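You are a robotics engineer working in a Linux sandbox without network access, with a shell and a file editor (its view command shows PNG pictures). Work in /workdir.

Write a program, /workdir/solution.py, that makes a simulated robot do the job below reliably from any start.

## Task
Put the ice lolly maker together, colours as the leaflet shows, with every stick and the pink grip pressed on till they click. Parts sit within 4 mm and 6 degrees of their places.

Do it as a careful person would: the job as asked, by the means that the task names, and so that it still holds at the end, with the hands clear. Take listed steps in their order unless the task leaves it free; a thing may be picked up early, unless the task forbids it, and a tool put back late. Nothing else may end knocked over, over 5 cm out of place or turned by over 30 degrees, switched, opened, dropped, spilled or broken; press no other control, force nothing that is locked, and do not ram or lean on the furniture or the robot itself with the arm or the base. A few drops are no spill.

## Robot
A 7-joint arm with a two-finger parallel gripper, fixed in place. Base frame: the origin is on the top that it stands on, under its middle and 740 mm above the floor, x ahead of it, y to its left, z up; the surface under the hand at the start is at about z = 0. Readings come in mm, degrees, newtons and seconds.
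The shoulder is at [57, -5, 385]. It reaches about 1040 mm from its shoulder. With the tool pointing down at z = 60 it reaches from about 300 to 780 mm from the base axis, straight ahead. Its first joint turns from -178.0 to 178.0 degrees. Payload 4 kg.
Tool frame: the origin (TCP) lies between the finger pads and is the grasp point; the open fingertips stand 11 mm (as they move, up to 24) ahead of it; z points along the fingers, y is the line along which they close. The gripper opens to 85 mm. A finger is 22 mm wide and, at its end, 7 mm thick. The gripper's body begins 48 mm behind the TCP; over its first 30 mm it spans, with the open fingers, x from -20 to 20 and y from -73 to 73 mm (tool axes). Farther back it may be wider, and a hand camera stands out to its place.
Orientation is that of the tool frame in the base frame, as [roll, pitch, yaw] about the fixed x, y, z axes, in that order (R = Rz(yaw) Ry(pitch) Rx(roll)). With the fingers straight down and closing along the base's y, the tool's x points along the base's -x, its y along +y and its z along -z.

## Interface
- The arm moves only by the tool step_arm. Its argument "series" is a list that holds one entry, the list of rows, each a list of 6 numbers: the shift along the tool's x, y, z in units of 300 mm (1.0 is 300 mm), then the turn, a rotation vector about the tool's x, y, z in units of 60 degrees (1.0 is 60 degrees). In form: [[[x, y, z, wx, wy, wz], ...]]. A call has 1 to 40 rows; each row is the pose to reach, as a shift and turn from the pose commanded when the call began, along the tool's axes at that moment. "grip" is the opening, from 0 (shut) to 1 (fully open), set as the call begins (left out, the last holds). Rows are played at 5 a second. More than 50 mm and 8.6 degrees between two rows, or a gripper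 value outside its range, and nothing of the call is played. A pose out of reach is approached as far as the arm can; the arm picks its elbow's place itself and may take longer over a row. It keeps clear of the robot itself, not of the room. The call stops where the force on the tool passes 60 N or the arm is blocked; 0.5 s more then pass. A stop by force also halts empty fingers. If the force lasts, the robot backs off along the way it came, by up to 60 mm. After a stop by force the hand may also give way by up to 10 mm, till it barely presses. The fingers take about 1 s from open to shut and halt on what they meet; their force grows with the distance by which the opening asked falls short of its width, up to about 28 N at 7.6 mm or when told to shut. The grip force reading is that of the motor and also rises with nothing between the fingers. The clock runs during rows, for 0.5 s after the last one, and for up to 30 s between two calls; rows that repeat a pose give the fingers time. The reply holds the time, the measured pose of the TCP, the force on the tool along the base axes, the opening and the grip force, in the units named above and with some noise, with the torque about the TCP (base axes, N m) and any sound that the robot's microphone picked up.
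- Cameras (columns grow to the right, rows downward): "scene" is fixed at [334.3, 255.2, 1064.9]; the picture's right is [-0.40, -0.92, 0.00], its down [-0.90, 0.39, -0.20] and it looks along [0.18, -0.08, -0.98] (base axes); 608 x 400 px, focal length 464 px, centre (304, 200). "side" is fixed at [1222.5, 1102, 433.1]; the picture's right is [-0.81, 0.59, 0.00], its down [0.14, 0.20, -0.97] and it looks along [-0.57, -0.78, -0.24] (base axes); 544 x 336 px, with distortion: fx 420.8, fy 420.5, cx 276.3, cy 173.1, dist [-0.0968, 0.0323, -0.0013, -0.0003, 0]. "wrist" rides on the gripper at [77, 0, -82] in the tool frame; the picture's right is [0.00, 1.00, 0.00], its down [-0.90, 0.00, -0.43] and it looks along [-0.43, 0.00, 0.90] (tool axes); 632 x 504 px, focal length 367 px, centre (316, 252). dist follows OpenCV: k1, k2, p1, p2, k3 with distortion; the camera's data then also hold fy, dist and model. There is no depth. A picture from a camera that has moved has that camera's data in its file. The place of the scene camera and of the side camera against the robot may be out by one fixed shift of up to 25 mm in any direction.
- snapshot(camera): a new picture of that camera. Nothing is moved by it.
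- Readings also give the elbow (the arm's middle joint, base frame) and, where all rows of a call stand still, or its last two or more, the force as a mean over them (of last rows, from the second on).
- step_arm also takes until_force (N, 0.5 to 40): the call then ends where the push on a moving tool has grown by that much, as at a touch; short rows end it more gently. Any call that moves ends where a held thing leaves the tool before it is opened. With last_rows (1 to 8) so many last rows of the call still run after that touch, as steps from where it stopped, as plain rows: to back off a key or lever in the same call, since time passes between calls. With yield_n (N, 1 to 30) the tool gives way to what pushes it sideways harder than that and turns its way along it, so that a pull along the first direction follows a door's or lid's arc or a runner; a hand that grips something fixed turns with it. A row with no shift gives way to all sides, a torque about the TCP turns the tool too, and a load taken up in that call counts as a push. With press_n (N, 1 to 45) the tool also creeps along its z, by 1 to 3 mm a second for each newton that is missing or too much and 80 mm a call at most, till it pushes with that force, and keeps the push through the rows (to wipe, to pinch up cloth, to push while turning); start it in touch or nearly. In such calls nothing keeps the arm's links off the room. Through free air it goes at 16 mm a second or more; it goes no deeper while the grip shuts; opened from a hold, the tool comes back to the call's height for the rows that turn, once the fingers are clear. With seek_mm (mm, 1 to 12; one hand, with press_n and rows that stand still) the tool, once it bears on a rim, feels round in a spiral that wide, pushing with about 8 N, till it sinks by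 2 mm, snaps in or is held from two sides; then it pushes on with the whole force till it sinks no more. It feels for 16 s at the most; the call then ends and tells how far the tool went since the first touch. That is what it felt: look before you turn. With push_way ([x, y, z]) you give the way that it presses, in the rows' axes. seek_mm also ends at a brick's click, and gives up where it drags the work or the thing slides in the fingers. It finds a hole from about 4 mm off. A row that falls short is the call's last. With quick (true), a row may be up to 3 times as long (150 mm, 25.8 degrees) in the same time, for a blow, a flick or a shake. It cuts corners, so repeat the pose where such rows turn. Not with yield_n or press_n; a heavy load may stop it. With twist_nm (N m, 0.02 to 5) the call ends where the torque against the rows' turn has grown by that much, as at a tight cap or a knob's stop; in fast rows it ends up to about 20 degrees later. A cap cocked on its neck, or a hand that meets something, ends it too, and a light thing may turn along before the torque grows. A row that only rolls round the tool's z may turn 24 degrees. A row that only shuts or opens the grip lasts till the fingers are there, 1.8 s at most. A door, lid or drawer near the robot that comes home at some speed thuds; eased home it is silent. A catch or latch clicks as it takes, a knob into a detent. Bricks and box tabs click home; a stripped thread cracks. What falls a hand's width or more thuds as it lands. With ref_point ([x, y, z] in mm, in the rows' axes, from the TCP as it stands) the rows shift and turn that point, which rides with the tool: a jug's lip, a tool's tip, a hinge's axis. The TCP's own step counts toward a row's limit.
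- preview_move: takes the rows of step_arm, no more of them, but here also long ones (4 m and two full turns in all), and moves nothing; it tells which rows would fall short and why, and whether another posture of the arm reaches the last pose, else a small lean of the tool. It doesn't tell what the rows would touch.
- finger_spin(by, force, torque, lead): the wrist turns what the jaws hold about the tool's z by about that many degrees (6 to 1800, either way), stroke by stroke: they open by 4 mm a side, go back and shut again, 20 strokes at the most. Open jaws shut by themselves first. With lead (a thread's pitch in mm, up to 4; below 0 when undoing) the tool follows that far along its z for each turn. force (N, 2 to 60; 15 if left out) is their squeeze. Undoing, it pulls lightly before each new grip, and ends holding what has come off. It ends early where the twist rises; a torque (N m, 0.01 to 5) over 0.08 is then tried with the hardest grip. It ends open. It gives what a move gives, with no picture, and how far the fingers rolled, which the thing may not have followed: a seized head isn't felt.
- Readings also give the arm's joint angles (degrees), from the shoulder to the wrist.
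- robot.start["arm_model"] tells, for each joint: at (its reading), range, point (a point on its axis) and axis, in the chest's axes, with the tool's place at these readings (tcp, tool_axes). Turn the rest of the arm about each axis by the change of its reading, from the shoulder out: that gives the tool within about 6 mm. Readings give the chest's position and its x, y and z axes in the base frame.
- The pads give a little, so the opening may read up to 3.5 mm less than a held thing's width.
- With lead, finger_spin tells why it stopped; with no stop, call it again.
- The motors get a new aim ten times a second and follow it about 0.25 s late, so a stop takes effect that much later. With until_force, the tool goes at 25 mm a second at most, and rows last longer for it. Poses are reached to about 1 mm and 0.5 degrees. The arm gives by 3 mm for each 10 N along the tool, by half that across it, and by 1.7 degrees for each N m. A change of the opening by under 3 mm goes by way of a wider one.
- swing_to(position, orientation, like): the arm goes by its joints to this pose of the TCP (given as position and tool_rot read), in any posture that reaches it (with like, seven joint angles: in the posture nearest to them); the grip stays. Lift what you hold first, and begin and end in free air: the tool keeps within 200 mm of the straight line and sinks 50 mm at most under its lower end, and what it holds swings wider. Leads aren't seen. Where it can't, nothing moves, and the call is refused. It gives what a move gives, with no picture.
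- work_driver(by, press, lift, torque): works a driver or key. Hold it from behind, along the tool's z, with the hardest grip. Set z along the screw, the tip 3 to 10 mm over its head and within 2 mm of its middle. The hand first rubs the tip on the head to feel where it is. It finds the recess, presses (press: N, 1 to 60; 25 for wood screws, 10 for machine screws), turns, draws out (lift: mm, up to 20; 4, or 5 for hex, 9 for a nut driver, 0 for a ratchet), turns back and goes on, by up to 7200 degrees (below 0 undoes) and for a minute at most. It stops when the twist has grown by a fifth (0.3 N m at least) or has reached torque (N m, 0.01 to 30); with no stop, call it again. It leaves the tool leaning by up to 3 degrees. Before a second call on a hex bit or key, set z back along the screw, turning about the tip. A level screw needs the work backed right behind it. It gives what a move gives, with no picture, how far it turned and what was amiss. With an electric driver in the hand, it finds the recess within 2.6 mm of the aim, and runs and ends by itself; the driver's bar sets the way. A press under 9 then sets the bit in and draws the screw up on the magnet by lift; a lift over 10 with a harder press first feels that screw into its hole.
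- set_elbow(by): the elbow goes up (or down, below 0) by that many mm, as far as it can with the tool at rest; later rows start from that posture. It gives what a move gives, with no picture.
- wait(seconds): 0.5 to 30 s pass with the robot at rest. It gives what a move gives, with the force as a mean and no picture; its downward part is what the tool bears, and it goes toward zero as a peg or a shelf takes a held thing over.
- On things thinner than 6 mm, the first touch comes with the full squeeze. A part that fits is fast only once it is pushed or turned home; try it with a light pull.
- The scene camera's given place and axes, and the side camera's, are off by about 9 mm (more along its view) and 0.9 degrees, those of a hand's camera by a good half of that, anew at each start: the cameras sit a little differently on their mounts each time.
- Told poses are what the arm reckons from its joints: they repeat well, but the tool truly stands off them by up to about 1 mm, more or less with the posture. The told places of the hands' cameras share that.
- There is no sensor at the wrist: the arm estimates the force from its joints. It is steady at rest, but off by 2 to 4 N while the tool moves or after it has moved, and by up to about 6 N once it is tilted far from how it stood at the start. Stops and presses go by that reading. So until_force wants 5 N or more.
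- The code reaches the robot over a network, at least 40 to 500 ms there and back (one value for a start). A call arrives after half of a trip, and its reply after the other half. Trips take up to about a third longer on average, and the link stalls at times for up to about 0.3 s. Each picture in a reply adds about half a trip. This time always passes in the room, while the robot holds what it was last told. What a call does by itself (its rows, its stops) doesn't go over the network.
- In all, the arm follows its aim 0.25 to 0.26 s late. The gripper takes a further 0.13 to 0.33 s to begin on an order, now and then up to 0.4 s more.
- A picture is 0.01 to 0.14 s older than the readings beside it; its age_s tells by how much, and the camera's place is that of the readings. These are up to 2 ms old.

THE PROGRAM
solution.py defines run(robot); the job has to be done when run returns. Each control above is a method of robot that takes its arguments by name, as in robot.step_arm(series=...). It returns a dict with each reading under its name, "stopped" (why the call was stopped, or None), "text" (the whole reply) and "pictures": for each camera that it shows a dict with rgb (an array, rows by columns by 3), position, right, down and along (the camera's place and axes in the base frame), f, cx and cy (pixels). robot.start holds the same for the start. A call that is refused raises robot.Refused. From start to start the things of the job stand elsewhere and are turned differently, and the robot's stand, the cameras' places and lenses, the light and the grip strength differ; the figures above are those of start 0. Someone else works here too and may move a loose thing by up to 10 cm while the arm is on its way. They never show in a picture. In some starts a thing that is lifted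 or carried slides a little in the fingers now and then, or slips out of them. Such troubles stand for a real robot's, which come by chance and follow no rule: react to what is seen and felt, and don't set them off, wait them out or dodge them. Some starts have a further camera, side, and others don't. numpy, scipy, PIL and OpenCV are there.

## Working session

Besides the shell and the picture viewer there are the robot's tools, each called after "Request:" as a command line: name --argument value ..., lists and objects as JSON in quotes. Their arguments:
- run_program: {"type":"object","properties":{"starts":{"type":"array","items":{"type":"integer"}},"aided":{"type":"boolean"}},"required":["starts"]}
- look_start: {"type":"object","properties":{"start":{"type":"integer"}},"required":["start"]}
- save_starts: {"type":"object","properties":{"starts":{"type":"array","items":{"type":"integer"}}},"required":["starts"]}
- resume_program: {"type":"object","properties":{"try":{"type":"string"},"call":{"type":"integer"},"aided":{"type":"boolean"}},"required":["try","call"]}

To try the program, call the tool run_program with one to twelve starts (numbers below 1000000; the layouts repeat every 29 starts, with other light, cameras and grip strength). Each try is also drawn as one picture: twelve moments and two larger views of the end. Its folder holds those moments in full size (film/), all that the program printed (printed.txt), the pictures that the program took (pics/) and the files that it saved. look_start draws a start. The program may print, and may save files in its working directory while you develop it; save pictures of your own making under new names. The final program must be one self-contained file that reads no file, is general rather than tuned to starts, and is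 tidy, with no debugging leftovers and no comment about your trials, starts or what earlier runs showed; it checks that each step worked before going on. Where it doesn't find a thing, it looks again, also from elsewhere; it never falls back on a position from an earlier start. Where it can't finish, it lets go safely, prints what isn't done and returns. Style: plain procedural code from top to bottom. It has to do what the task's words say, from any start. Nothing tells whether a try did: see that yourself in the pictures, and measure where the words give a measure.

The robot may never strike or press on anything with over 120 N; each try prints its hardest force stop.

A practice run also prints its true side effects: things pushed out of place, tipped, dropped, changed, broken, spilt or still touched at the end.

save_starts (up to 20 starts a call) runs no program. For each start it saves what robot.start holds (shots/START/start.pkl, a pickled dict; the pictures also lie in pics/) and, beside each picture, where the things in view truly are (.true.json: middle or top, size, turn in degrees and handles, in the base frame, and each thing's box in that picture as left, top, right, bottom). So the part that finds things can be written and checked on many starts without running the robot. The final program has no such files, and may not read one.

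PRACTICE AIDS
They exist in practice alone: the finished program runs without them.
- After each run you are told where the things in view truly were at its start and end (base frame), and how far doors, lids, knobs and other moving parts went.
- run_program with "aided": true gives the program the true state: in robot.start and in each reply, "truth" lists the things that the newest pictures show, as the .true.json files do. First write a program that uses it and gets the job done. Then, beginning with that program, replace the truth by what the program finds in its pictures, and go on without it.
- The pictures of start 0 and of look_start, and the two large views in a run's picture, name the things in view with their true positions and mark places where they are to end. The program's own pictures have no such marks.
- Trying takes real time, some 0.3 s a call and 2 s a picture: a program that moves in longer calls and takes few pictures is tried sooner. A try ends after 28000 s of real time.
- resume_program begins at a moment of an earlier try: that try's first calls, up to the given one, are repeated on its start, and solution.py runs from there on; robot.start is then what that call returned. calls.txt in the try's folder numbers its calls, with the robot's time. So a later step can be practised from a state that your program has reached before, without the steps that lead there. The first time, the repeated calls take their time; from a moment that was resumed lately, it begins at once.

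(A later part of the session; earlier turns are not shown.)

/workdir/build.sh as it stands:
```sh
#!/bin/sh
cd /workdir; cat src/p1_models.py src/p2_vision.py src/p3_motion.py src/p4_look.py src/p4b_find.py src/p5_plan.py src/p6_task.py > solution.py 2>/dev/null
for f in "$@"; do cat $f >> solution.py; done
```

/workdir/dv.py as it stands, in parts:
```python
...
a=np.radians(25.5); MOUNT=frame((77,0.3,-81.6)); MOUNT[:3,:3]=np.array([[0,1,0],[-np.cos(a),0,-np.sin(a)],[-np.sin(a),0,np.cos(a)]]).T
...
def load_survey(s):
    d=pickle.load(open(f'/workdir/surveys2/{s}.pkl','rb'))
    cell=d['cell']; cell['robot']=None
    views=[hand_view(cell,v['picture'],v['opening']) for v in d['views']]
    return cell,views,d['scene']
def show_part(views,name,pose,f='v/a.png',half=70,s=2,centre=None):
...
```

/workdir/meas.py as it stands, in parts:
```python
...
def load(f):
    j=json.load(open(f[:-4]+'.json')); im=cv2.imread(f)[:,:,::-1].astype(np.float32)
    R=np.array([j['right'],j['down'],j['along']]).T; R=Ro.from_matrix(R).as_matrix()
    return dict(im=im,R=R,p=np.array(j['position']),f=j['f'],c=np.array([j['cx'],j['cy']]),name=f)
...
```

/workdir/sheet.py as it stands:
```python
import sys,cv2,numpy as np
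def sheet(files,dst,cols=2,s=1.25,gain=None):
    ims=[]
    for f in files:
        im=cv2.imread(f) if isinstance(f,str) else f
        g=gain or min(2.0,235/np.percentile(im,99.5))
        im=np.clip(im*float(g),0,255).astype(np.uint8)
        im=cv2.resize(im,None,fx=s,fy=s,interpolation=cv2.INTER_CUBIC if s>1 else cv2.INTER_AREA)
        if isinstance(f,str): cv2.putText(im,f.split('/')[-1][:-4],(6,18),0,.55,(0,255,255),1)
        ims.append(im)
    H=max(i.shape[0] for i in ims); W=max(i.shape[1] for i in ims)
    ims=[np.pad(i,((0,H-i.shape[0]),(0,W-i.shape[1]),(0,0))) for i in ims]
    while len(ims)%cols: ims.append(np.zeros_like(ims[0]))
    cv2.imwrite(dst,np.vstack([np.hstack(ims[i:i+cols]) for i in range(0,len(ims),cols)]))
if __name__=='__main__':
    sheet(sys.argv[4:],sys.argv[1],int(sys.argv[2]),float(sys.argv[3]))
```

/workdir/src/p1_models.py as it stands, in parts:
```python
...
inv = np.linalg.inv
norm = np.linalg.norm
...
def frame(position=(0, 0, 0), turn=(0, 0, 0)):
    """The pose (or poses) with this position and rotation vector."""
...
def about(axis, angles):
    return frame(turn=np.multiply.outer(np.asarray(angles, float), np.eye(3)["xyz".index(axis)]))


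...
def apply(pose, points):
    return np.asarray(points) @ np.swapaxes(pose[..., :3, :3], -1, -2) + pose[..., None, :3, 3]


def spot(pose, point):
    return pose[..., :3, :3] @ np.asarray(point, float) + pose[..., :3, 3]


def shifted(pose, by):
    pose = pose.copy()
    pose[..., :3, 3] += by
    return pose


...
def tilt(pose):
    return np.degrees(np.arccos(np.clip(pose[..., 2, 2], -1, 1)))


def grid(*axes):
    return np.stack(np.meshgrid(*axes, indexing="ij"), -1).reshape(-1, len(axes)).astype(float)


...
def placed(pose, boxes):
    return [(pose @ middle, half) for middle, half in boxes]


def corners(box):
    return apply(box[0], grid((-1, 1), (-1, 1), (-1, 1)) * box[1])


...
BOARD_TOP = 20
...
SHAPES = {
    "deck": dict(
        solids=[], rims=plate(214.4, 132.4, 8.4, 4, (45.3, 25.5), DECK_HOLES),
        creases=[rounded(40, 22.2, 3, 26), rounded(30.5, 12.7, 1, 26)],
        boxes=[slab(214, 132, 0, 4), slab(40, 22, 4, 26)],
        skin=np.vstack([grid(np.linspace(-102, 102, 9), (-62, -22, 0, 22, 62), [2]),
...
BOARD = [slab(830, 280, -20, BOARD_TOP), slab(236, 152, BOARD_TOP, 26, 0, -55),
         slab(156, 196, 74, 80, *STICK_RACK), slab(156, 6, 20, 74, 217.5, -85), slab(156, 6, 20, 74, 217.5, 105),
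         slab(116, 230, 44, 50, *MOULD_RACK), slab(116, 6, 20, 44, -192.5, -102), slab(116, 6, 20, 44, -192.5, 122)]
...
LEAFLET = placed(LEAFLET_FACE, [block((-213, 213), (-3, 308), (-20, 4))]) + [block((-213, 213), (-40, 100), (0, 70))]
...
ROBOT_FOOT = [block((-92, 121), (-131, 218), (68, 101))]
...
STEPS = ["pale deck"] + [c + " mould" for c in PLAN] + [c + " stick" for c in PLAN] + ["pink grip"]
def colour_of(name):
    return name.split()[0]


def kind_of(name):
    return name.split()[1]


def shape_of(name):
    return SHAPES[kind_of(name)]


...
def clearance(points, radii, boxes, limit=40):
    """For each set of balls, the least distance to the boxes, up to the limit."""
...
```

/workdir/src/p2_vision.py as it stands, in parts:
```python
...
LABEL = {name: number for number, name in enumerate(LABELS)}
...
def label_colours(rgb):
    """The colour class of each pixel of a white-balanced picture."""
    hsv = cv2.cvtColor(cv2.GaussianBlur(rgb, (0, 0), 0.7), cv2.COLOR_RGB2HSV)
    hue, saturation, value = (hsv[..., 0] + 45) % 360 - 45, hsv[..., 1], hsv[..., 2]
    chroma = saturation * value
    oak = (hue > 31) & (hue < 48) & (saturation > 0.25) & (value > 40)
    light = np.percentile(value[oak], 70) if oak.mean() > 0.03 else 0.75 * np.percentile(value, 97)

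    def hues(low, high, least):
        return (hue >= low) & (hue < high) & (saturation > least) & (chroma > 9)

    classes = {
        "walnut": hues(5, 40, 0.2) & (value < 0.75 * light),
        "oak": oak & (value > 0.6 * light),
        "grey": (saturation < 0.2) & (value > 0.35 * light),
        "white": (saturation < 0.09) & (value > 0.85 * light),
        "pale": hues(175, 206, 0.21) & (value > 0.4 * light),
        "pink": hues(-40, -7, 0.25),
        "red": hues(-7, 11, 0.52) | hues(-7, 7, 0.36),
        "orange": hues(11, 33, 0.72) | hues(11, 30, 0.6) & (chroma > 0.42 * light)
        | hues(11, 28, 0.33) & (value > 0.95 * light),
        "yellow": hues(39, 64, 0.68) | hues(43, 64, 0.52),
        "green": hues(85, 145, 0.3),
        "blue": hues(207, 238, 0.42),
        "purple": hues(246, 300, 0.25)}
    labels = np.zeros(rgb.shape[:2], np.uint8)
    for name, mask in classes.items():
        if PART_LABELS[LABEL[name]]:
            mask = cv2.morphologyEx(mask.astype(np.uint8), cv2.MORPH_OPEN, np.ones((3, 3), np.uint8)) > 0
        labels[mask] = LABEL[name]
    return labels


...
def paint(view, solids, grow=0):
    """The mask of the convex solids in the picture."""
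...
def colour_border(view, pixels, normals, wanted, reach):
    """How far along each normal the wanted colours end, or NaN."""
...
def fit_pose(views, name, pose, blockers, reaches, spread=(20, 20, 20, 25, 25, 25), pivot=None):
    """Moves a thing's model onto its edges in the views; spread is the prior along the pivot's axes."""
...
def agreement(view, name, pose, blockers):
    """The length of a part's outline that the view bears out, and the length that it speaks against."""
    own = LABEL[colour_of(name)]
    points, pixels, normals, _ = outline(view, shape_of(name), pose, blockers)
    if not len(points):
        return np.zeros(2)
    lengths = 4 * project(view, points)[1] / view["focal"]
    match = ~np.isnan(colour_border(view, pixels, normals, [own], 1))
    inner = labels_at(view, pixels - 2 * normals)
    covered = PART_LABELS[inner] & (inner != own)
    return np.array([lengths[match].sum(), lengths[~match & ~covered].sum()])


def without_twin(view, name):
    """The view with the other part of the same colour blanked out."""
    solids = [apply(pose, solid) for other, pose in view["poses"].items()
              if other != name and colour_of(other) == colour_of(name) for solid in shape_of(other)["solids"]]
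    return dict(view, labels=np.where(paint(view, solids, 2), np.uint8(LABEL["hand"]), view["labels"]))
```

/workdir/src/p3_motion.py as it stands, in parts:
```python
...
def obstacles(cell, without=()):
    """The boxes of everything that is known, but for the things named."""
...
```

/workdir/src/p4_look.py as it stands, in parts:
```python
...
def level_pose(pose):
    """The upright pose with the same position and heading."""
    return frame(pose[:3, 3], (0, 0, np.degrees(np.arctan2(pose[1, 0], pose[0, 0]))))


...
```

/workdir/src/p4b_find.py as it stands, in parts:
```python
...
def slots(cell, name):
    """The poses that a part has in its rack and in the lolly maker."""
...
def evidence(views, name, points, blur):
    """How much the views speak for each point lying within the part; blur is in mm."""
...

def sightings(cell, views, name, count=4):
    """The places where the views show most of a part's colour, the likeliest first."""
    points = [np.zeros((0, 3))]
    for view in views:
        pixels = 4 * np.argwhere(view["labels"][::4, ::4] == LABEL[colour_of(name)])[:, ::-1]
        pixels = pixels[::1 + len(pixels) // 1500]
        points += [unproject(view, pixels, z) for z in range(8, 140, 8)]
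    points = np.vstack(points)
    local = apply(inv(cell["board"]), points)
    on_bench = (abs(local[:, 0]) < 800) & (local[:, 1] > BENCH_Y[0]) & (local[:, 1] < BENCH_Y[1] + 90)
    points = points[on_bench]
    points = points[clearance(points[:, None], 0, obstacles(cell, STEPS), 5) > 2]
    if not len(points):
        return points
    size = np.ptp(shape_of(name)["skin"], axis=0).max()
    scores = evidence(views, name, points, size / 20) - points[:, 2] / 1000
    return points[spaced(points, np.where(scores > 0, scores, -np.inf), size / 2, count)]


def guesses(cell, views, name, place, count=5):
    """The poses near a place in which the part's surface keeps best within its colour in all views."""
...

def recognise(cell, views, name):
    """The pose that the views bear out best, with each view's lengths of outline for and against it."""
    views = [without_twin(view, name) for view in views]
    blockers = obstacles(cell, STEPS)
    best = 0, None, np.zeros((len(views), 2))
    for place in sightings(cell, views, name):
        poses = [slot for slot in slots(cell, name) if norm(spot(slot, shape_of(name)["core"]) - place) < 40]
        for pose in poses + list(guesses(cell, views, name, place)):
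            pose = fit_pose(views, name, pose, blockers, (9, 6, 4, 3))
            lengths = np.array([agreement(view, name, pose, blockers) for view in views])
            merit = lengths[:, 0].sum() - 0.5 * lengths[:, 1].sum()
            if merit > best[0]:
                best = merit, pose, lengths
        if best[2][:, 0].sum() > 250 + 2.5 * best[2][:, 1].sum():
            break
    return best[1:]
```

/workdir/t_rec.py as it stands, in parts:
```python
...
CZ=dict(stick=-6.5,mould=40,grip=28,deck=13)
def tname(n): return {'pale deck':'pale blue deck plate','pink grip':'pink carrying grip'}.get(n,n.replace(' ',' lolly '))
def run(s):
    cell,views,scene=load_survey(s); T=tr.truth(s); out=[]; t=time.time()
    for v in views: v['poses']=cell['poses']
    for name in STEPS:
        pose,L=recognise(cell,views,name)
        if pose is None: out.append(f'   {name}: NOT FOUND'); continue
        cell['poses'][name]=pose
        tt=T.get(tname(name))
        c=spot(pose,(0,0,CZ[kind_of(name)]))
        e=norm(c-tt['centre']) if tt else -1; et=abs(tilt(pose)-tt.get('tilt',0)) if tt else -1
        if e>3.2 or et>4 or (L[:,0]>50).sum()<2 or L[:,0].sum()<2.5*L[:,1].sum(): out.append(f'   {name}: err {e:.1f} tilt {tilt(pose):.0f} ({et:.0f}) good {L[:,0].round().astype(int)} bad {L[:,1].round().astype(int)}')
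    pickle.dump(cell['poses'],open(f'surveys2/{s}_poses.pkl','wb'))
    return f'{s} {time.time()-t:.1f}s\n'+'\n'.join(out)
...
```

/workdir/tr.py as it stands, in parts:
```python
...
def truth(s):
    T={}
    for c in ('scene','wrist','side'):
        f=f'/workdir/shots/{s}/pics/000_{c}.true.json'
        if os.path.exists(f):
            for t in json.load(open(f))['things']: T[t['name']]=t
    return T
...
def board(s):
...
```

View /workdir/v/a.png

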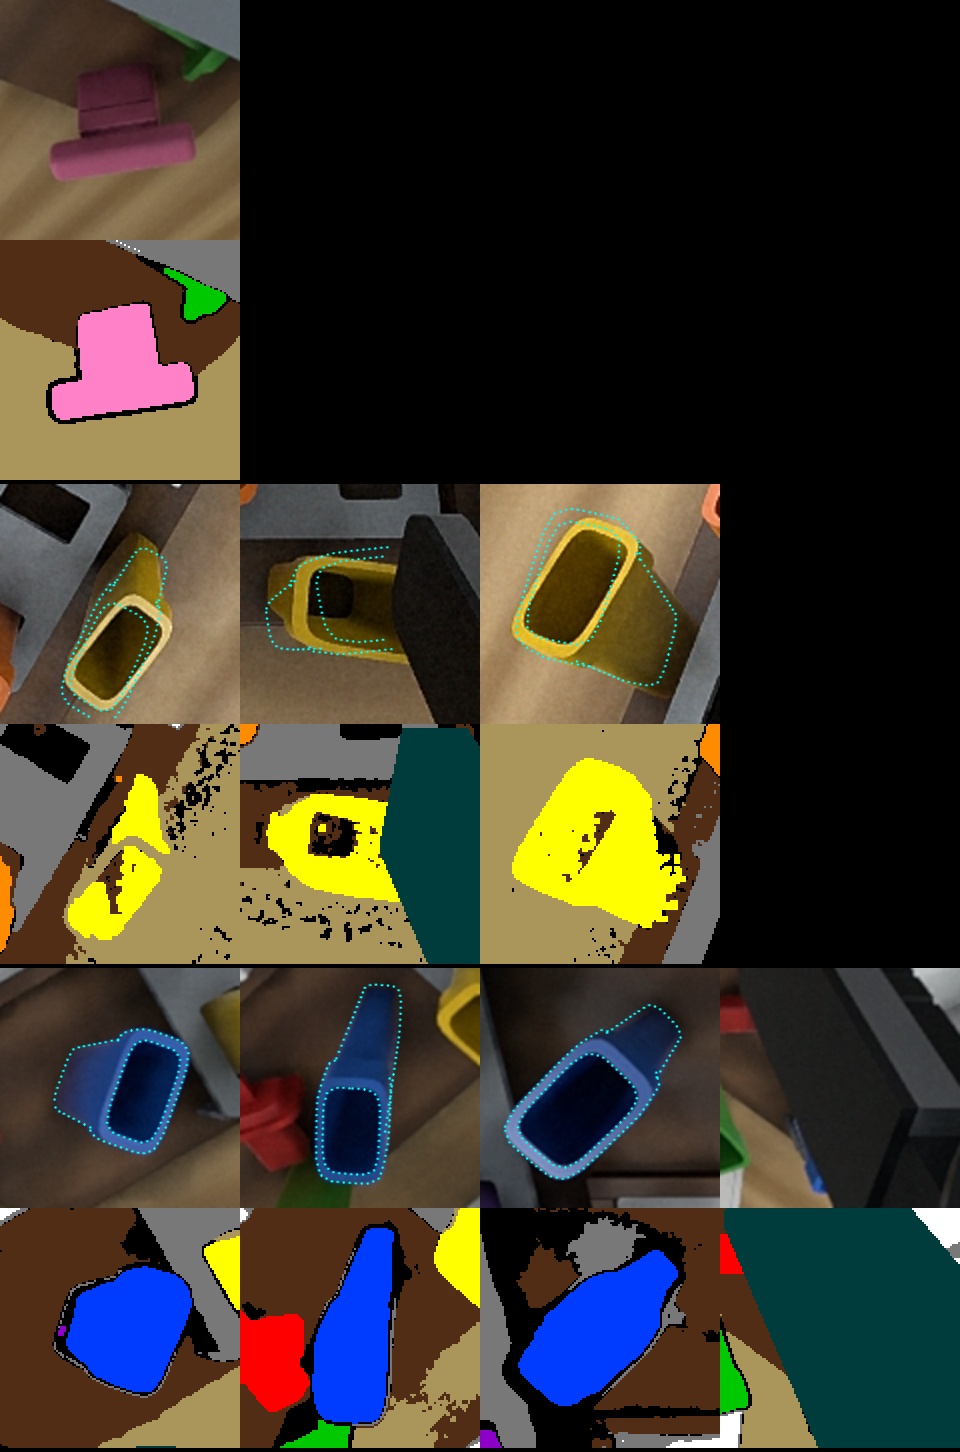

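```bash
cd /workdir && export OMP_NUM_THREADS=1 OPENBLAS_NUM_THREADS=1; python t_rec.py | cut -c1-150
```

```text
0 9.2s
   pink grip: err 467.2 tilt 6 (6) good [110  89  79  39  34   0] bad [142  48  67  44  26   0]
1 7.5s
   yellow mould: err 2.2 tilt 4 (4) good [  0 127 113 139   0 153] bad [ 0 13  6 29  0 20]
2 8.0s
   blue mould: err 0.7 tilt 0 (0) good [131 184  21 103   0   0] bad [52 61  0 84  0  0]
3 9.4s
   yellow mould: err 9.8 tilt 11 (11) good [ 62  32 114   0   0  18] bad [135  75  99   0   0  24]
4 8.1s
5 7.9s
   yellow mould: err 5.3 tilt 9 (9) good [180  98 106   0   0   7] bad [15 47 62  0  0  7]
   red stick: err 4.7 tilt 80 (22) good [  0   0   0   0 102 201] bad [ 0  0  0  0 70 54]
6 6.1s
7 7.8s
   orange mould: err 14.6 tilt 22 (22) good [150 107 121 177   0   0] bad [ 53 117  96  28   0   0]
8 8.6s
   orange mould: err 3.3 tilt 2 (2) good [  0 119  92 101   0   0] bad [ 0  7 45 56  0  0]
9 9.0s
10 8.4s
   blue mould: err 514.7 tilt 13 (13) good [ 10   0   0  43 115  30] bad [53  0  0 68 27 84]
   blue stick: err 509.4 tilt 20 (20) good [  0 170  65   0   0   0] bad [16  0 96  0  0  0]
   pink grip: err 5.0 tilt 14 (14) good [  0   0   0 118 180 143] bad [ 0  0  0 10 13 54]
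11 7.4s
   orange mould: err 529.2 tilt 25 (25) good [ 42   0   0  80 103  48] bad [26  0  0 53 15 41]
   green mould: err 4.5 tilt 6 (6) good [105 151 133   0   0   0] bad [4 0 0 0 0 0]
   orange stick: err 520.2 tilt 34 (34) good [  0  24 123   0   0   0] bad [ 0 87 60  0  0  0]
12 8.4s
   blue stick: err 1.0 tilt 113 (3) good [  0   0   0 132 186   0] bad [  0   0   0 152  73   0]
13 8.8s
   orange mould: err 3.3 tilt 3 (3) good [  0 104 210 228   0   0] bad [  0 105  27  20   0   0]
14 9.9s
15 8.2s
16 7.1s
   orange mould: err 10.2 tilt 13 (13) good [173 127 167   0   0   0] bad [43 28 18  0  0 18]
17 9.4s
   orange mould: err 1.8 tilt 2 (2) good [121 119  74  84   0   0] bad [33  6 63 77  0  0]
   blue mould: err 7.8 tilt 16 (16) good [ 54 122 106  38   0   0] bad [166 102  65   8   0   0]
   blue stick: err 2.5 tilt 111 (1) good [  0   0   0  27 193   0] bad [ 0  0  0 19  0  0]
18 7.3s
   green mould: err 5.4 tilt 6 (6) good [104 122 131   0   0   0] bad [5 0 3 0 0 0]
19 6.7s
   orange mould: err 4.4 tilt 5 (5) good [ 62 105 103   0   0   0] bad [18 25 26  0  0  0]
20 7.7s
   orange mould: err 7.7 tilt 11 (11) good [ 53 178 150   0   0  12] bad [69  4 28  0  0 19]
   orange stick: err 12.7 tilt 31 (37) good [128   0   9  29  20  19] bad [44  0  5 79 18 69]
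   pink grip: err 3.8 tilt 10 (10) good [ 77   0   0   0 176 117] bad [26  0  0  0 24 31]
21 6.9s
   orange mould: err 6.5 tilt 8 (8) good [121 126 128   0   0   0] bad [ 7 23  3  0  0  0]
   blue mould: err 516.2 tilt 17 (17) good [84  0  0 46 63 77] bad [34  0  0 50 34 58]
   blue stick: err 511.4 tilt 26 (26) good [ 24 159  53   0   0   0] bad [19  9 90  0  0  0]
22 10.0s
   yellow stick: err 5.9 tilt 113 (11) good [241   0   0  64   0   0] bad [24  0  0 37  0  0]
   blue stick: err 6.1 tilt 93 (9) good [ 70   0   0   0 212  73] bad [ 0  0  0  0 24 38]
   pink grip: err 3.7 tilt 12 (12) good [173   0   0   0 195 153] bad [55  0  0  0 51 80]
23 8.9s
   orange mould: err 0.5 tilt 1 (1) good [112  98  71   0   0   0] bad [43 38 76 10  0  0]
24 7.8s
   orange mould: err 461.5 tilt 15 (15) good [ 48   0   0  71 114  49] bad [15  0  0 43  3 46]
   green mould: err 4.8 tilt 7 (7) good [157 122 134   0   0   0] bad [4 0 0 0 0 0]
   orange stick: err 466.0 tilt 162 (162) good [  0 130  77   0   0   0] bad [  0  18 110   0   0   0]
25 8.9s
   red mould: err 3.0 tilt 6 (6) good [  0 127 131   0   0   0] bad [ 0 31 44  0  0  0]
   orange mould: err 434.8 tilt 167 (167) good [ 47   0   0  87 237  67] bad [  0   0   0 116   2  10]
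   orange stick: err 430.2 tilt 35 (35) good [ 31 132  69   0   0   0] bad [ 15  21 124   0   0   0]
   pink grip: err 5.8 tilt 16 (16) good [224   0   0 118 223 184] bad [51  0  0 45 11 36]
26 6.6s
27 8.5s
   red mould: err 4.1 tilt 8 (8) good [ 94 104 139   0   0   0] bad [70 74 39  0  0  0]
28 8.2s
   orange mould: err 11.4 tilt 18 (18) good [  0 147 123 111   0   0] bad [ 0 64 81 69  0  0]
   green stick: err 11.8 tilt 21 (112) good [  0   0   0   0   0 107] bad [ 0  0  0  0  0 28]
```

```bash
cd /workdir && export OMP_NUM_THREADS=1 OPENBLAS_NUM_THREADS=1; cat > t_gt.py <<'EOF'
"true poses in the arm's reckoning -> surveys2/N_gt.pkl; colour samples"
from dv import *
import tr
from t_rec import CZ,tname
samples={}
for s in range(29):
    cell,views,scene=load_survey(s); T=tr.truth(s); P=pickle.load(open(f'surveys2/{s}_poses.pkl','rb'))
    c,y=tr.board(s); corr=cell['board']@inv(frame((c[0],c[1],0),(0,0,y)))
    G={}
    for n in STEPS:
        t=T.get(tname(n))
        if t is None: print(s,n,'no truth'); G[n]=P[n]; continue
        if t.get('tilt',0)<3: G[n]=corr@frame(t['centre'],(0,0,t['yaw']))@frame((0,0,-CZ[kind_of(n)]))
        elif norm(spot(P[n],(0,0,-6.5))-t['centre'])<3.2 and abs(tilt(P[n])-t['tilt'])<4: G[n]=P[n]
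        else:
            cands=about('z',np.arange(0,360,10))[:,None]@about('x',t['tilt'])@about('z',[0,30,60,90,120,150])
            cands=shifted(cands.reshape(-1,4,4),spot(corr,t['centre']))@frame((0,0,6.5))
            B=obstacles(cell,STEPS)
            sc=[evidence(views,n,apply(cands,SHAPES['stick']['skin']).reshape(-1,3),1).reshape(len(cands),-1).mean(1)][0]
            G[n]=fit_pose(views,n,cands[sc.argmax()],B,(6,4,3,2),(1,1,1,6,6,10)); print(s,n,'refit',tilt(G[n]).round(),t['tilt'],sum(agreement(v,n,G[n],B) for v in views))
    pickle.dump(G,open(f'surveys2/{s}_gt.pkl','wb'))
    cell['poses'].update(G)
    for v in views:
        hsv=cv2.cvtColor(cv2.GaussianBlur(v['rgb'],(0,0),0.7),cv2.COLOR_RGB2HSV); hsv[...,0]=(hsv[...,0]+45)%360-45
        oak=(hsv[...,0]>31)&(hsv[...,0]<48)&(hsv[...,1]>.25)&(hsv[...,2]>40)
        light=np.percentile(hsv[...,2][oak],70) if oak.mean()>.03 else .75*np.percentile(hsv[...,2],97)
        F=np.dstack([hsv[...,:2],hsv[...,2]/light,hsv[...,2]])
        M={n:paint(v,[apply(G[n],so) for so in shape_of(n)['solids']] if n!='pale deck' else [corners(b) for b in placed(G[n],shape_of(n)['boxes'])]) for n in STEPS}
        static=paint(v,[corners(b) for b in placed(cell['board'],BOARD[2:])+placed(cell['poses']['white stand'],SHAPES['stand']['boxes'])+placed(cell['leaflet'],LEAFLET)+ROBOT_FOOT[:7]],3)
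        hand=v['labels']==LABEL['hand']; cnt=sum(m.astype(int) for m in M.values())
        for n in STEPS[1:]:
            m=cv2.erode(M[n].astype(np.uint8),np.ones((5,5),np.uint8))>0
            m&=(cnt==1)&~hand&(~static|(v['labels']==LABEL[colour_of(n)]))
            samples.setdefault(colour_of(n),[]).append(F[m][::3])
        bg=~(cv2.dilate((cnt>0).astype(np.uint8),np.ones((9,9),np.uint8))>0)&~hand&~static
        top=paint(v,[apply(cell['board'],grid((-412,412),(-137,137),[20]))]); near=paint(v,[apply(cell['board'],grid((-550,550),(-350,300),[0]))])
        samples.setdefault('walnut',[]).append(F[bg&top][::7]); samples.setdefault('oak',[]).append(F[bg&near&~paint(v,[corners(placed(cell['board'],BOARD[:1])[0])],3)][::20])
pickle.dump({k:np.vstack(v) for k,v in samples.items()},open('colours.pkl','wb'))
EOF
python t_gt.py; python - <<'EOF'
import pickle,numpy as np,cv2
C=pickle.load(open('/workdir/colours.pkl','rb'))
def H(a,xi,yi,xr,yr):
    h=np.histogram2d(a[:,yi],a[:,xi],bins=(125,175),range=(yr,xr))[0]; h=np.log1p(h/len(a)*2e5); return np.clip(h/7,0,1)[::-1]
ims=[]
for lo,hi in ((0,.35),(.35,.6),(.6,.9),(.9,1.2),(1.2,1.6),(1.6,9)):
    def sel(*ks): return [C[k][(C[k][:,2]>=lo)&(C[k][:,2]<hi)] for k in ks]
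    def HH(*ks): 
        return np.max([np.clip(np.log1p(np.histogram2d(a[:,1],a[:,0],bins=(100,90),range=((0,1),(-20,70)))[0]/len(C[k])*1e5)/6,0,1)[::-1] for a,k in zip(sel(*ks),ks)],0)
    im=np.dstack([HH('walnut','oak'),HH('yellow','red'),HH('orange','pink')]); im=cv2.resize((im*255).astype(np.uint8),None,fx=5.5,fy=4.5,interpolation=0)
    for h in range(-10,70,10): x=int((h+20)*5.5); im[:,x]=90; cv2.putText(im,str(h),(x+2,445),0,.4,(255,255,255))
    for s in range(1,10): y=int((1-s/10)*450); im[y]=90; cv2.putText(im,f'.{s}',(2,y-2),0,.4,(255,255,255))
    cv2.putText(im,f'v {lo}-{hi}',(200,15),0,.55,(255,255,255)); ims.append(im)
cv2.imwrite('/workdir/v/a.png',np.vstack([np.hstack(ims[:3]),np.hstack(ims[3:])]))
EOF
```

```text
5 red stick refit 105.0 102 [ 86.06 270.26]
20 orange stick refit 67.0 68 [320.7  117.16]
22 yellow stick refit 106.0 102 [134.48 151.  ]
22 blue stick refit 108.0 102 [174.06 212.5 ]
28 green stick refit 133.0 133 [152.25   9.77]
```

View /workdir/v/a.png

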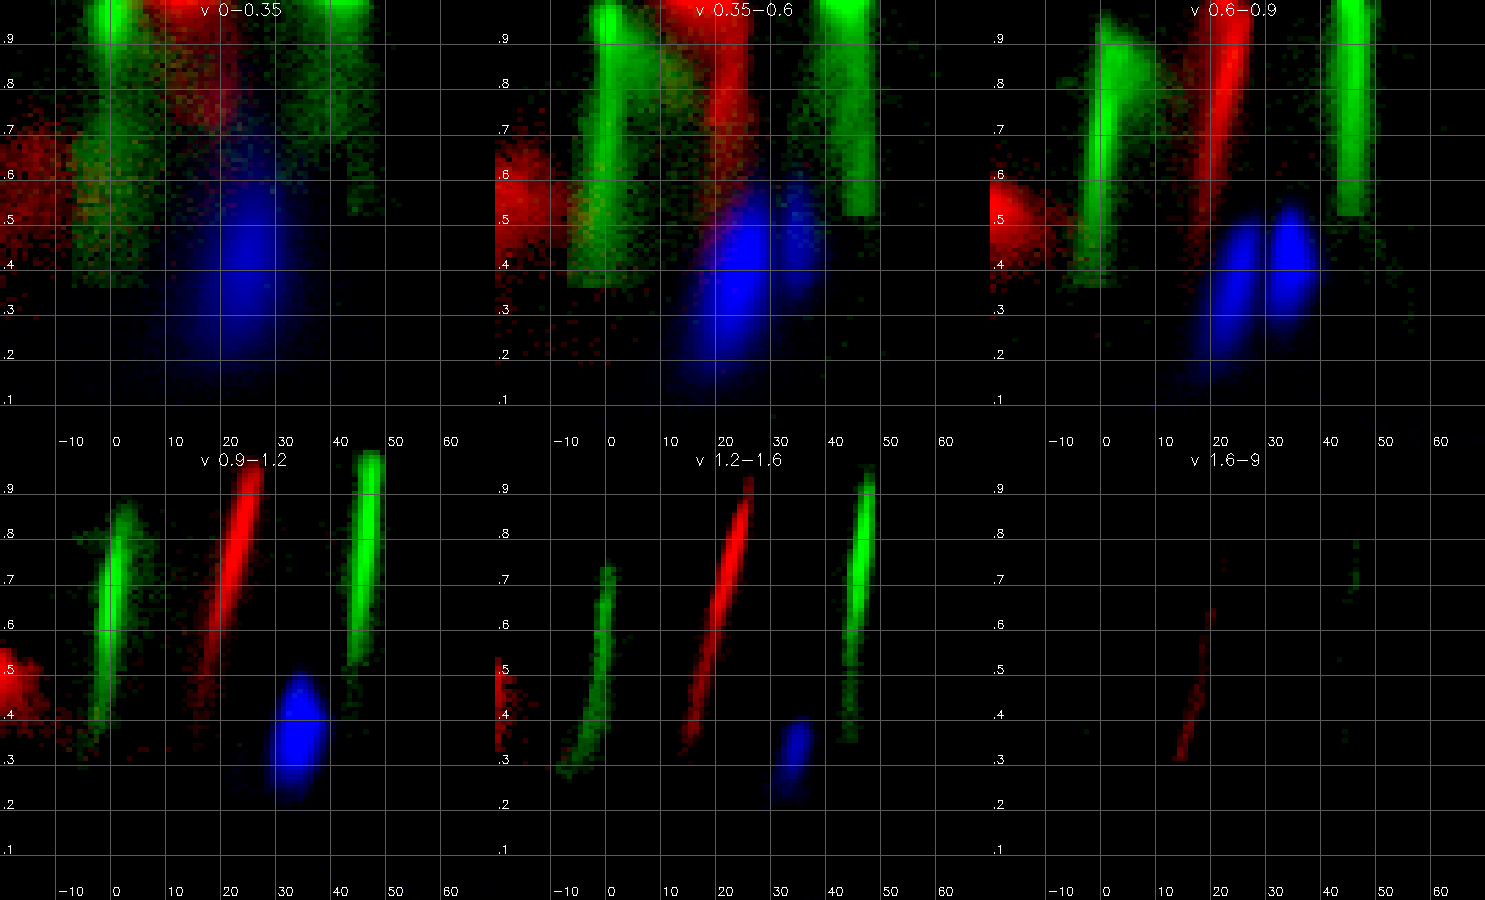

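```bash
cd /workdir && python - <<'EOF'
p='src/p2_vision.py'; s=open(p).read()
a=s.index('        "red": hues(-7, 11'); b=s.index('        "green": hues(85')
s=s[:a]+'''        "red": hues(-7, 11, 0.52) | hues(-7, 7, 0.33),
        "orange": hues(11, 31, 0.7) | hues(8, 31, 0.92) | hues(11, 27, 0.6) & (value > 0.35 * light)
        | hues(11, 10 + 22 * saturation, 0.38) & (value > 0.6 * light) | hues(9, 26, 0.28) & (value > 0.95 * light),
        "yellow": hues(31, 64, 0.7) | hues(42, 64, 0.33) & (value > 0.5 * light),
'''+s[b:]
s=s.replace('colour_border(view, pixels, normals, [own], 1))','colour_border(view, pixels, normals, [own], 2))')
open(p,'w').write(s)

p='src/p4b_find.py'; s=open(p).read()
a=s.index('def recognise(')
s=s[:a]+'''def floor_under(cell, point):
    x, y, _ = spot(inv(cell["board"]), point)
    return cell["board"][2, 3] + (BOARD_TOP if abs(x) < BOARD[0][1][0] and abs(y) < BOARD[0][1][1] else 0)


def lengths_of(views, name, pose, blockers):
    return np.array([agreement(view, name, pose, blockers) for view in views])


def readings(cell, views, name, place):
    """Fitted poses near a place, each with the trust that a pose of its sort deserves."""
    shape, blockers, reaches = shape_of(name), obstacles(cell, STEPS), (9, 6, 4, 3)
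    for slot in slots(cell, name):
        if norm(spot(slot, shape["core"]) - place) < 45:
            yield fit_pose(views, name, slot, blockers, (4, 3, 2), (1.5, 1.5, 0.7, 1, 1, 2)), 1.2
    for guess in guesses(cell, views, name, place):
        pose = fit_pose(views, name, guess, blockers, reaches)
        gap = clearance(apply(pose, shape["skin"]), 0, obstacles(cell, [name]))
        yield pose, 1.0 if -5 < gap < 7 else 0.6
        if kind_of(name) != "stick" and tilt(guess) < 35:
            upright = level_pose(pose @ frame(shape["core"])) @ frame(np.negative(shape["core"]))
            upright[2, 3] = floor_under(cell, upright[:3, 3])
            yield fit_pose(views, name, upright, blockers, reaches, (20, 20, 0.7, 0.3, 0.3, 25)), 1.15


def recognise(cell, views, name):
    """The pose that the views bear out best, and each view's lengths of outline for and against it."""
    views = [without_twin(view, name) for view in views]
    blockers = obstacles(cell, STEPS)
    best = 0, None, np.zeros((len(views), 2))
    for place in sightings(cell, views, name):
        for pose, trust in readings(cell, views, name, place):
            lengths = lengths_of(views, name, pose, blockers)
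            good, bad = lengths.sum(0)
            if trust * good - 1.5 * bad > best[0] and good > 2 * bad:
                best = trust * good - 1.5 * bad, pose, lengths
        if best[0] > 250:
            break
    return best[1:]
'''
open(p,'w').write(s)
EOF
./build.sh; export OMP_NUM_THREADS=1 OPENBLAS_NUM_THREADS=1; python t_rec.py | cut -c1-150 | awk '/^[0-9]/{s=$1; next} {print s, $0}'
```

```text
0    pink grip: NOT FOUND
3    orange stick: err 1.3 tilt 148 (15) good [  0   0   0   0 113 182] bad [ 0  0  0  0 39 51]
10    blue mould: NOT FOUND
12    blue stick: err 1.0 tilt 113 (3) good [  0   0   0 159 218   0] bad [  0   0   0 125  42   0]
13    orange mould: NOT FOUND
17    blue mould: NOT FOUND
17    blue stick: NOT FOUND
20    orange stick: NOT FOUND
21    blue mould: err 318.2 tilt 83 (83) good [29  0  0 24  0 21] bad [5 0 0 7 0 5]
22    blue stick: err 6.1 tilt 93 (9) good [ 70   0   0   0 228  77] bad [ 0  0  0  0  7 34]
25    orange mould: err 434.5 tilt 167 (167) good [ 44   0   0 106 206  74] bad [ 0  0  0 89  0  3]
25    orange stick: NOT FOUND
28    green stick: err 3.7 tilt 144 (11) good [  0   0   0   0   0 113] bad [ 0  0  0  0  0 19]
```

```bash
cd /workdir && python - <<'EOF'
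from dv import *
ims=[]
for s,name in ((10,'blue mould'),(13,'orange mould'),(17,'blue mould'),(21,'blue mould'),(25,'orange mould'),(22,'blue stick')):
    cell,views,scene=load_survey(s); P=pickle.load(open(f'surveys2/{s}_gt.pkl','rb'))
    print(s,name,lengths_of(views,name,P[name],obstacles(cell,STEPS)).round().T.tolist())
    ims.append(show_part(views,name,P[name],None,60,1.6))
w=max(i.shape[1] for i in ims); ims=[np.pad(i,((0,4),(0,w-i.shape[1]),(0,0))) for i in ims]
cv2.imwrite('v/a.png',np.hstack([np.vstack(ims[:3]),np.vstack(ims[3:])]))
EOF
```

```text
10 blue mould [[16.0, 145.0, 126.0, 0.0, 0.0, 0.0], [8.0, 0.0, 20.0, 0.0, 0.0, 0.0]]
13 orange mould [[0.0, 210.0, 235.0, 243.0, 0.0, 0.0], [0.0, 0.0, 0.0, 5.0, 0.0, 0.0]]
17 blue mould [[58.0, 144.0, 138.0, 34.0, 0.0, 0.0], [166.0, 38.0, 32.0, 8.0, 0.0, 0.0]]
21 blue mould [[60.0, 143.0, 143.0, 0.0, 0.0, 0.0], [0.0, 0.0, 0.0, 0.0, 0.0, 0.0]]
25 orange mould [[64.0, 123.0, 128.0, 0.0, 0.0, 0.0], [0.0, 19.0, 16.0, 0.0, 0.0, 0.0]]
22 blue stick [[70.0, 0.0, 0.0, 0.0, 79.0, 83.0], [10.0, 0.0, 0.0, 0.0, 118.0, 27.0]]
```

View /workdir/v/a.png

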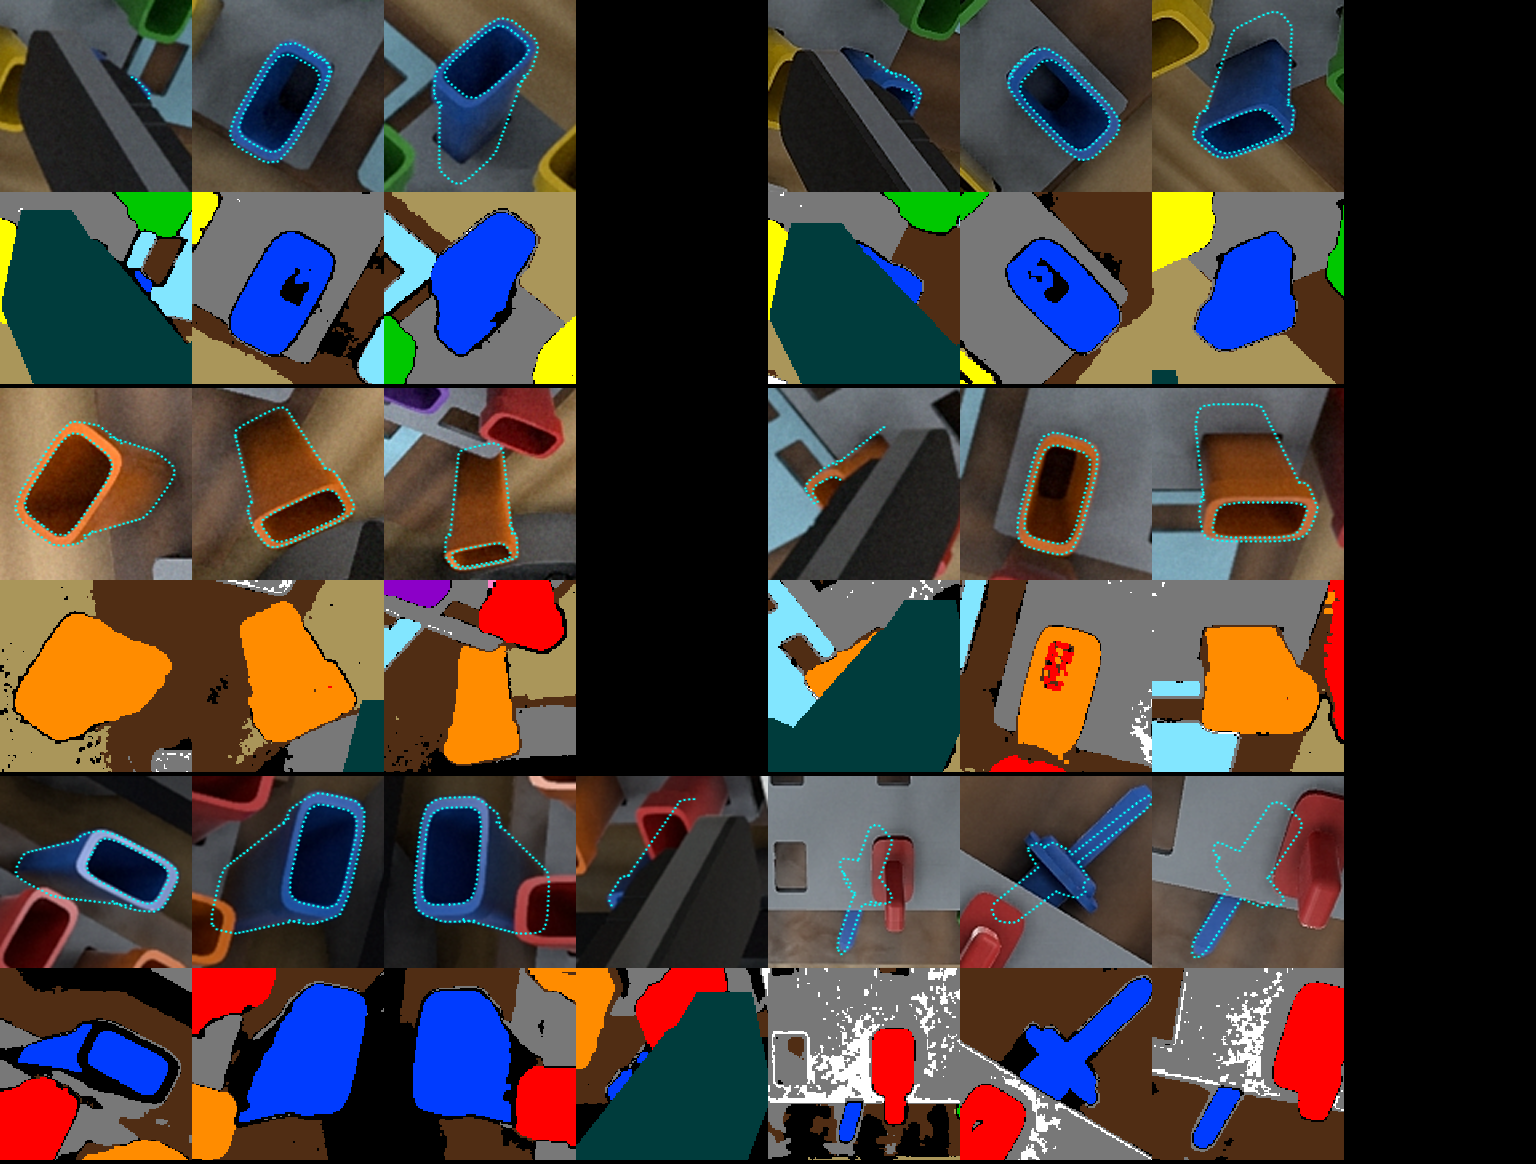

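```bash
cd /workdir && export OMP_NUM_THREADS=1 OPENBLAS_NUM_THREADS=1; cat > t_col.py <<'EOF'
from dv import *
samples={}
for s in range(29):
    cell,views,scene=load_survey(s); G=pickle.load(open(f'surveys2/{s}_gt.pkl','rb')); cell['poses'].update(G)
    for v in views:
        hsv=cv2.cvtColor(cv2.GaussianBlur(v['rgb'],(0,0),0.7),cv2.COLOR_RGB2HSV)
        oak=(hsv[...,0]>31)&(hsv[...,0]<48)&(hsv[...,1]>.25)&(hsv[...,2]>40)
        light=np.percentile(hsv[...,2][oak],70) if oak.mean()>.03 else .75*np.percentile(hsv[...,2],97)
        F=np.dstack([hsv[...,:2],hsv[...,2]/light,hsv[...,2]])
        M={n:paint(v,[apply(G[n],so) for so in shape_of(n)['solids']] if n!='pale deck' else [corners(b) for b in placed(G[n],shape_of(n)['boxes'])]) for n in STEPS}
        static=paint(v,[corners(b) for b in placed(cell['board'],BOARD[2:])+placed(cell['poses']['white stand'],SHAPES['stand']['boxes'])+placed(cell['leaflet'],LEAFLET)+ROBOT_FOOT[:7]],3)
        leaf=paint(v,[corners(b) for b in placed(cell['leaflet'],LEAFLET)+placed(cell['poses']['white stand'],SHAPES['stand']['boxes'][3:4])],15)
        hand=v['labels']==LABEL['hand']; cnt=sum(m.astype(int) for m in M.values())
        for n in STEPS:
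            m=cv2.erode(M[n].astype(np.uint8),np.ones((5,5),np.uint8))>0
            m&=(cnt==1)&~hand&~static
            samples.setdefault(colour_of(n),[]).append(F[m][::3])
        bg=~(cv2.dilate((cnt>0).astype(np.uint8),np.ones((11,11),np.uint8))>0)&~hand&~leaf
        samples.setdefault('bg',[]).append(F[bg][::23])
C={k:np.vstack(v) for k,v in samples.items()}; pickle.dump(C,open('colours2.pkl','wb'))
ims=[]
for lo,hi in ((0,15),(15,25),(25,40),(40,70),(70,120),(120,999)):
    def HH(*ks): 
        out=[]
        for k in ks:
            a=C[k][(C[k][:,3]>=lo)&(C[k][:,3]<hi)]
            out.append(np.clip(np.log1p(np.histogram2d(a[:,1],a[:,0],bins=(100,145),range=((0,1),(70,360)))[0]/len(C[k])*(1e6 if k=='bg' else 1e5))/6,0,1)[::-1])
        return np.max(out,0)
    im=np.dstack([HH('bg'),HH('green','blue','pink'),HH('pale','purple')]); im=cv2.resize((im*255).astype(np.uint8),None,fx=5,fy=3.5,interpolation=0)
    for h in range(80,360,20): x=int((h-70)*2.5); im[:,x]=90; cv2.putText(im,str(h),(x+2,345),0,.4,(255,255,255))
    for s in range(1,10): y=int((1-s/10)*350); im[y]=90; cv2.putText(im,f'.{s}',(2,y-2),0,.4,(255,255,255))
    cv2.putText(im,f'v {lo}-{hi}',(200,15),0,.55,(255,255,255)); ims.append(im)
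cv2.imwrite('/workdir/v/a.png',np.hstack([np.vstack(ims[:3]),np.vstack(ims[3:])]))
EOF
python t_col.py
```

```text
(no output)
```

View /workdir/v/a.png

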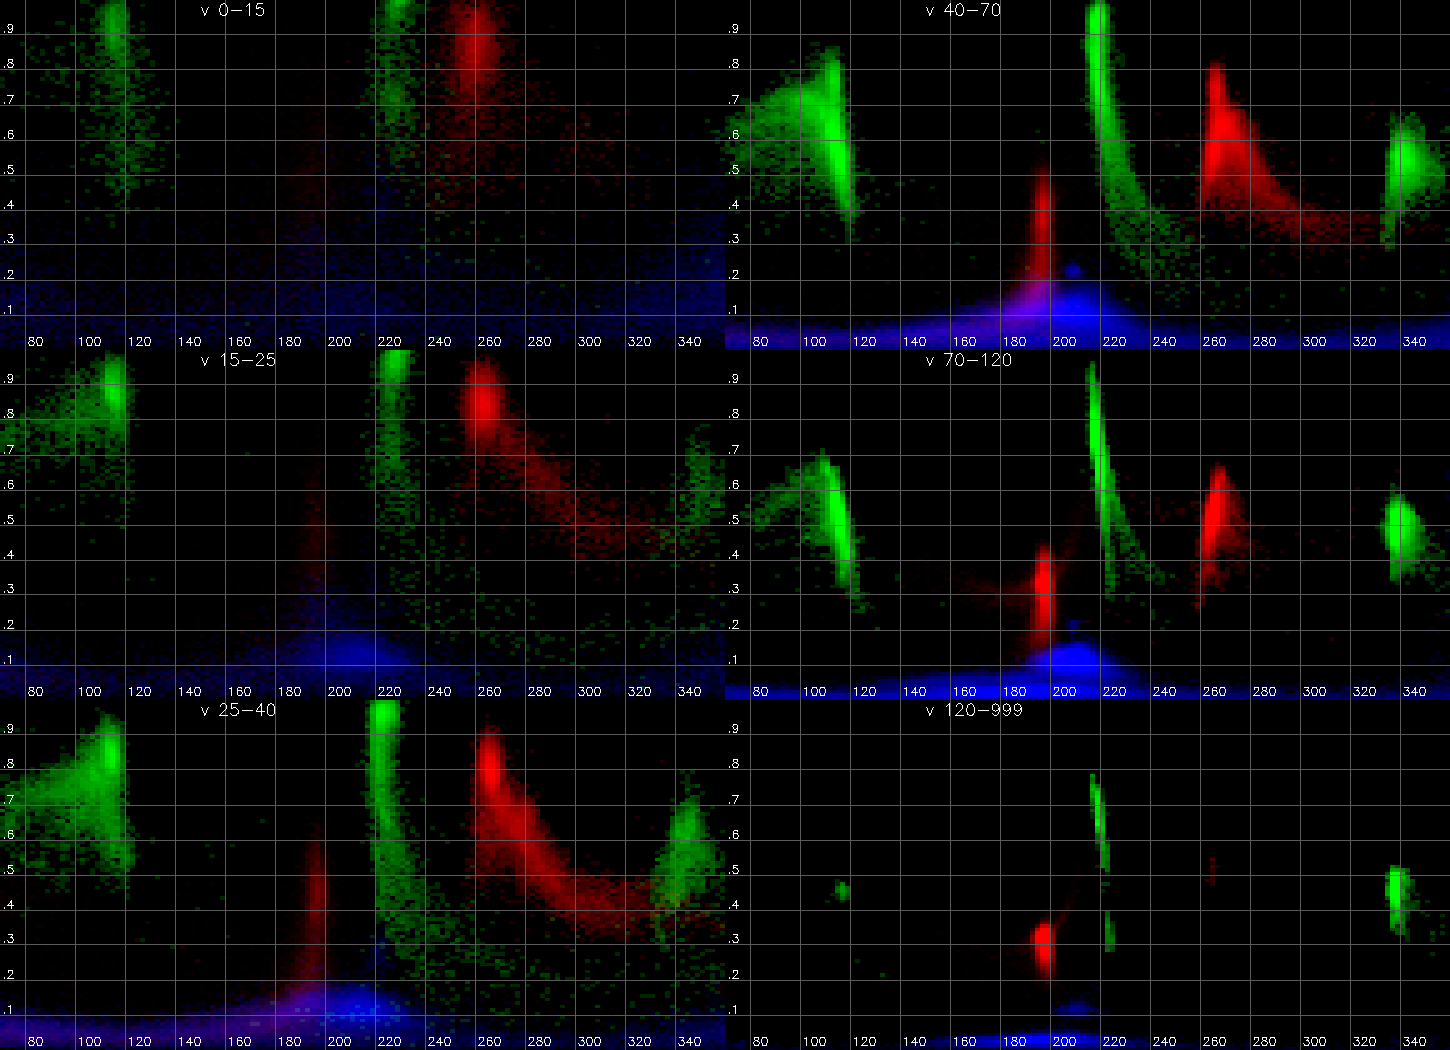

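```bash
cd /workdir && python - <<'EOF'
p='src/p2_vision.py'; s=open(p).read()
s=s.replace('(hsv[..., 0] + 45) % 360 - 45','(hsv[..., 0] + 34) % 360 - 34')
s=s.replace('hues(-40, -7, 0.25)','hues(-34, -7, 0.25)').replace('hues(85, 145, 0.3)','hues(66, 145, 0.26)')
s=s.replace('hues(207, 238, 0.42)','hues(207, 238, 0.42) | hues(214, 247, 0.26)').replace('hues(246, 300, 0.25)','hues(249, 326, 0.25)')
s=s.replace('(chroma > 9)','(chroma > 8)')
open(p,'w').write(s)

p='src/p4b_find.py'; s=open(p).read()
s=s.replace('def sightings(cell, views, name, count=4):','def sightings(cell, views, name, count=7):')
a=s.index('def readings(')
s=s[:a]+'''def in_slots(cell, views, name):
    """Fitted poses in the slots that show the part's colour, each with the trust that it deserves."""
    poses, skin = np.array(slots(cell, name)).reshape(-1, 4, 4), shape_of(name)["skin"]
    tops = apply(poses, skin[skin[:, 2] >= np.median(skin[:, 2])])
    for pose, top in zip(poses, tops):
        if evidence(views, name, top, 0).mean() > 0.3:
            yield fit_pose(views, name, pose, obstacles(cell, STEPS), (4, 3, 2), (1.5, 1.5, 0.7, 1, 1, 2)), 1.2


def near_place(cell, views, name, place):
    """Fitted poses near a place, each with the trust that it deserves."""
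    shape, blockers, reaches = shape_of(name), obstacles(cell, STEPS), (9, 6, 4, 3)
    for guess in guesses(cell, views, name, place):
        pose = fit_pose(views, name, guess, blockers, reaches)
        resting = -5 < clearance(apply(pose, shape["skin"]), 0, obstacles(cell, [name])) < 7
        yield pose, (1.0 if kind_of(name) == "stick" else 0.9) * (1.0 if resting else 0.6)
        if kind_of(name) != "stick" and tilt(guess) < 35:
            upright = level_pose(pose @ frame(shape["core"])) @ frame(np.negative(shape["core"]))
            upright[2, 3] = floor_under(cell, upright[:3, 3])
            yield fit_pose(views, name, upright, blockers, reaches, (20, 20, 0.7, 0.3, 0.3, 25)), 1.1


def recognise(cell, views, name, loose=True):
    """The pose that the views bear out best, or None."""
    views = [without_twin(view, name) for view in views]
    blockers = obstacles(cell, STEPS)
    searches = [in_slots(cell, views, name)]
    if loose:
        searches += [near_place(cell, views, name, place) for place in sightings(cell, views, name)]
    best = (70 if loose else 200), None
    for search in searches:
        for pose, trust in search:
            good, bad = lengths_of(views, name, pose, blockers).sum(0)
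            if trust * good - 1.5 * bad > best[0] and good > 2 * bad:
                best = trust * good - 1.5 * bad, pose
        if best[0] > 280:
            break
    return best[1]
'''
open(p,'w').write(s)

p='t_rec.py'; s=open(p).read()
s=s.replace('''    for name in STEPS:
        pose,L=recognise(cell,views,name)
''','''    for name in STEPS:
        pose=recognise(cell,views,name,False)
        if pose is not None: cell['poses'][name]=pose
    for name in STEPS:
        pose=cell['poses'].get(name)
        if pose is None: pose=recognise(cell,views,name)
''').replace("        tt=T.get","        L=lengths_of([without_twin(v,name) for v in views],name,pose,obstacles(cell,STEPS))\n        tt=T.get")
s=s.replace("cell['poses'][name]=pose\n        L","cell['poses'][name]=pose\n        L")
open(p,'w').write(s)
EOF
./build.sh; export OMP_NUM_THREADS=1 OPENBLAS_NUM_THREADS=1; time python t_rec.py | cut -c1-150 | awk '/^[0-9]/{s=$1; next} {print s, $0}'
```

```text
0    pink grip: err 15.6 tilt 76 (76) good [ 68   0   0   0  66 218] bad [29  0  0  0 18 22]
3    orange stick: err 1.3 tilt 148 (15) good [  0   0   0   0 113 182] bad [ 0  0  0  0 39 51]
13    orange mould: err 2.6 tilt 0 (0) good [  0  80 172 219   0   0] bad [  0 136  68  24   0   0]
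17    blue stick: err 1.7 tilt 111 (1) good [  0   0   0  46 212   0] bad [0 0 0 0 0 0]
20    orange stick: NOT FOUND
22    blue stick: err 6.4 tilt 94 (8) good [ 75   0   0   0 222  80] bad [24  0  0  0 10 37]
28    green stick: err 3.0 tilt 133 (0) good [  0   0   0   0   0 157] bad [ 0  0  0  0  0 10]
real	1m13.766s
user	2m15.043s
sys	0m8.421s
```

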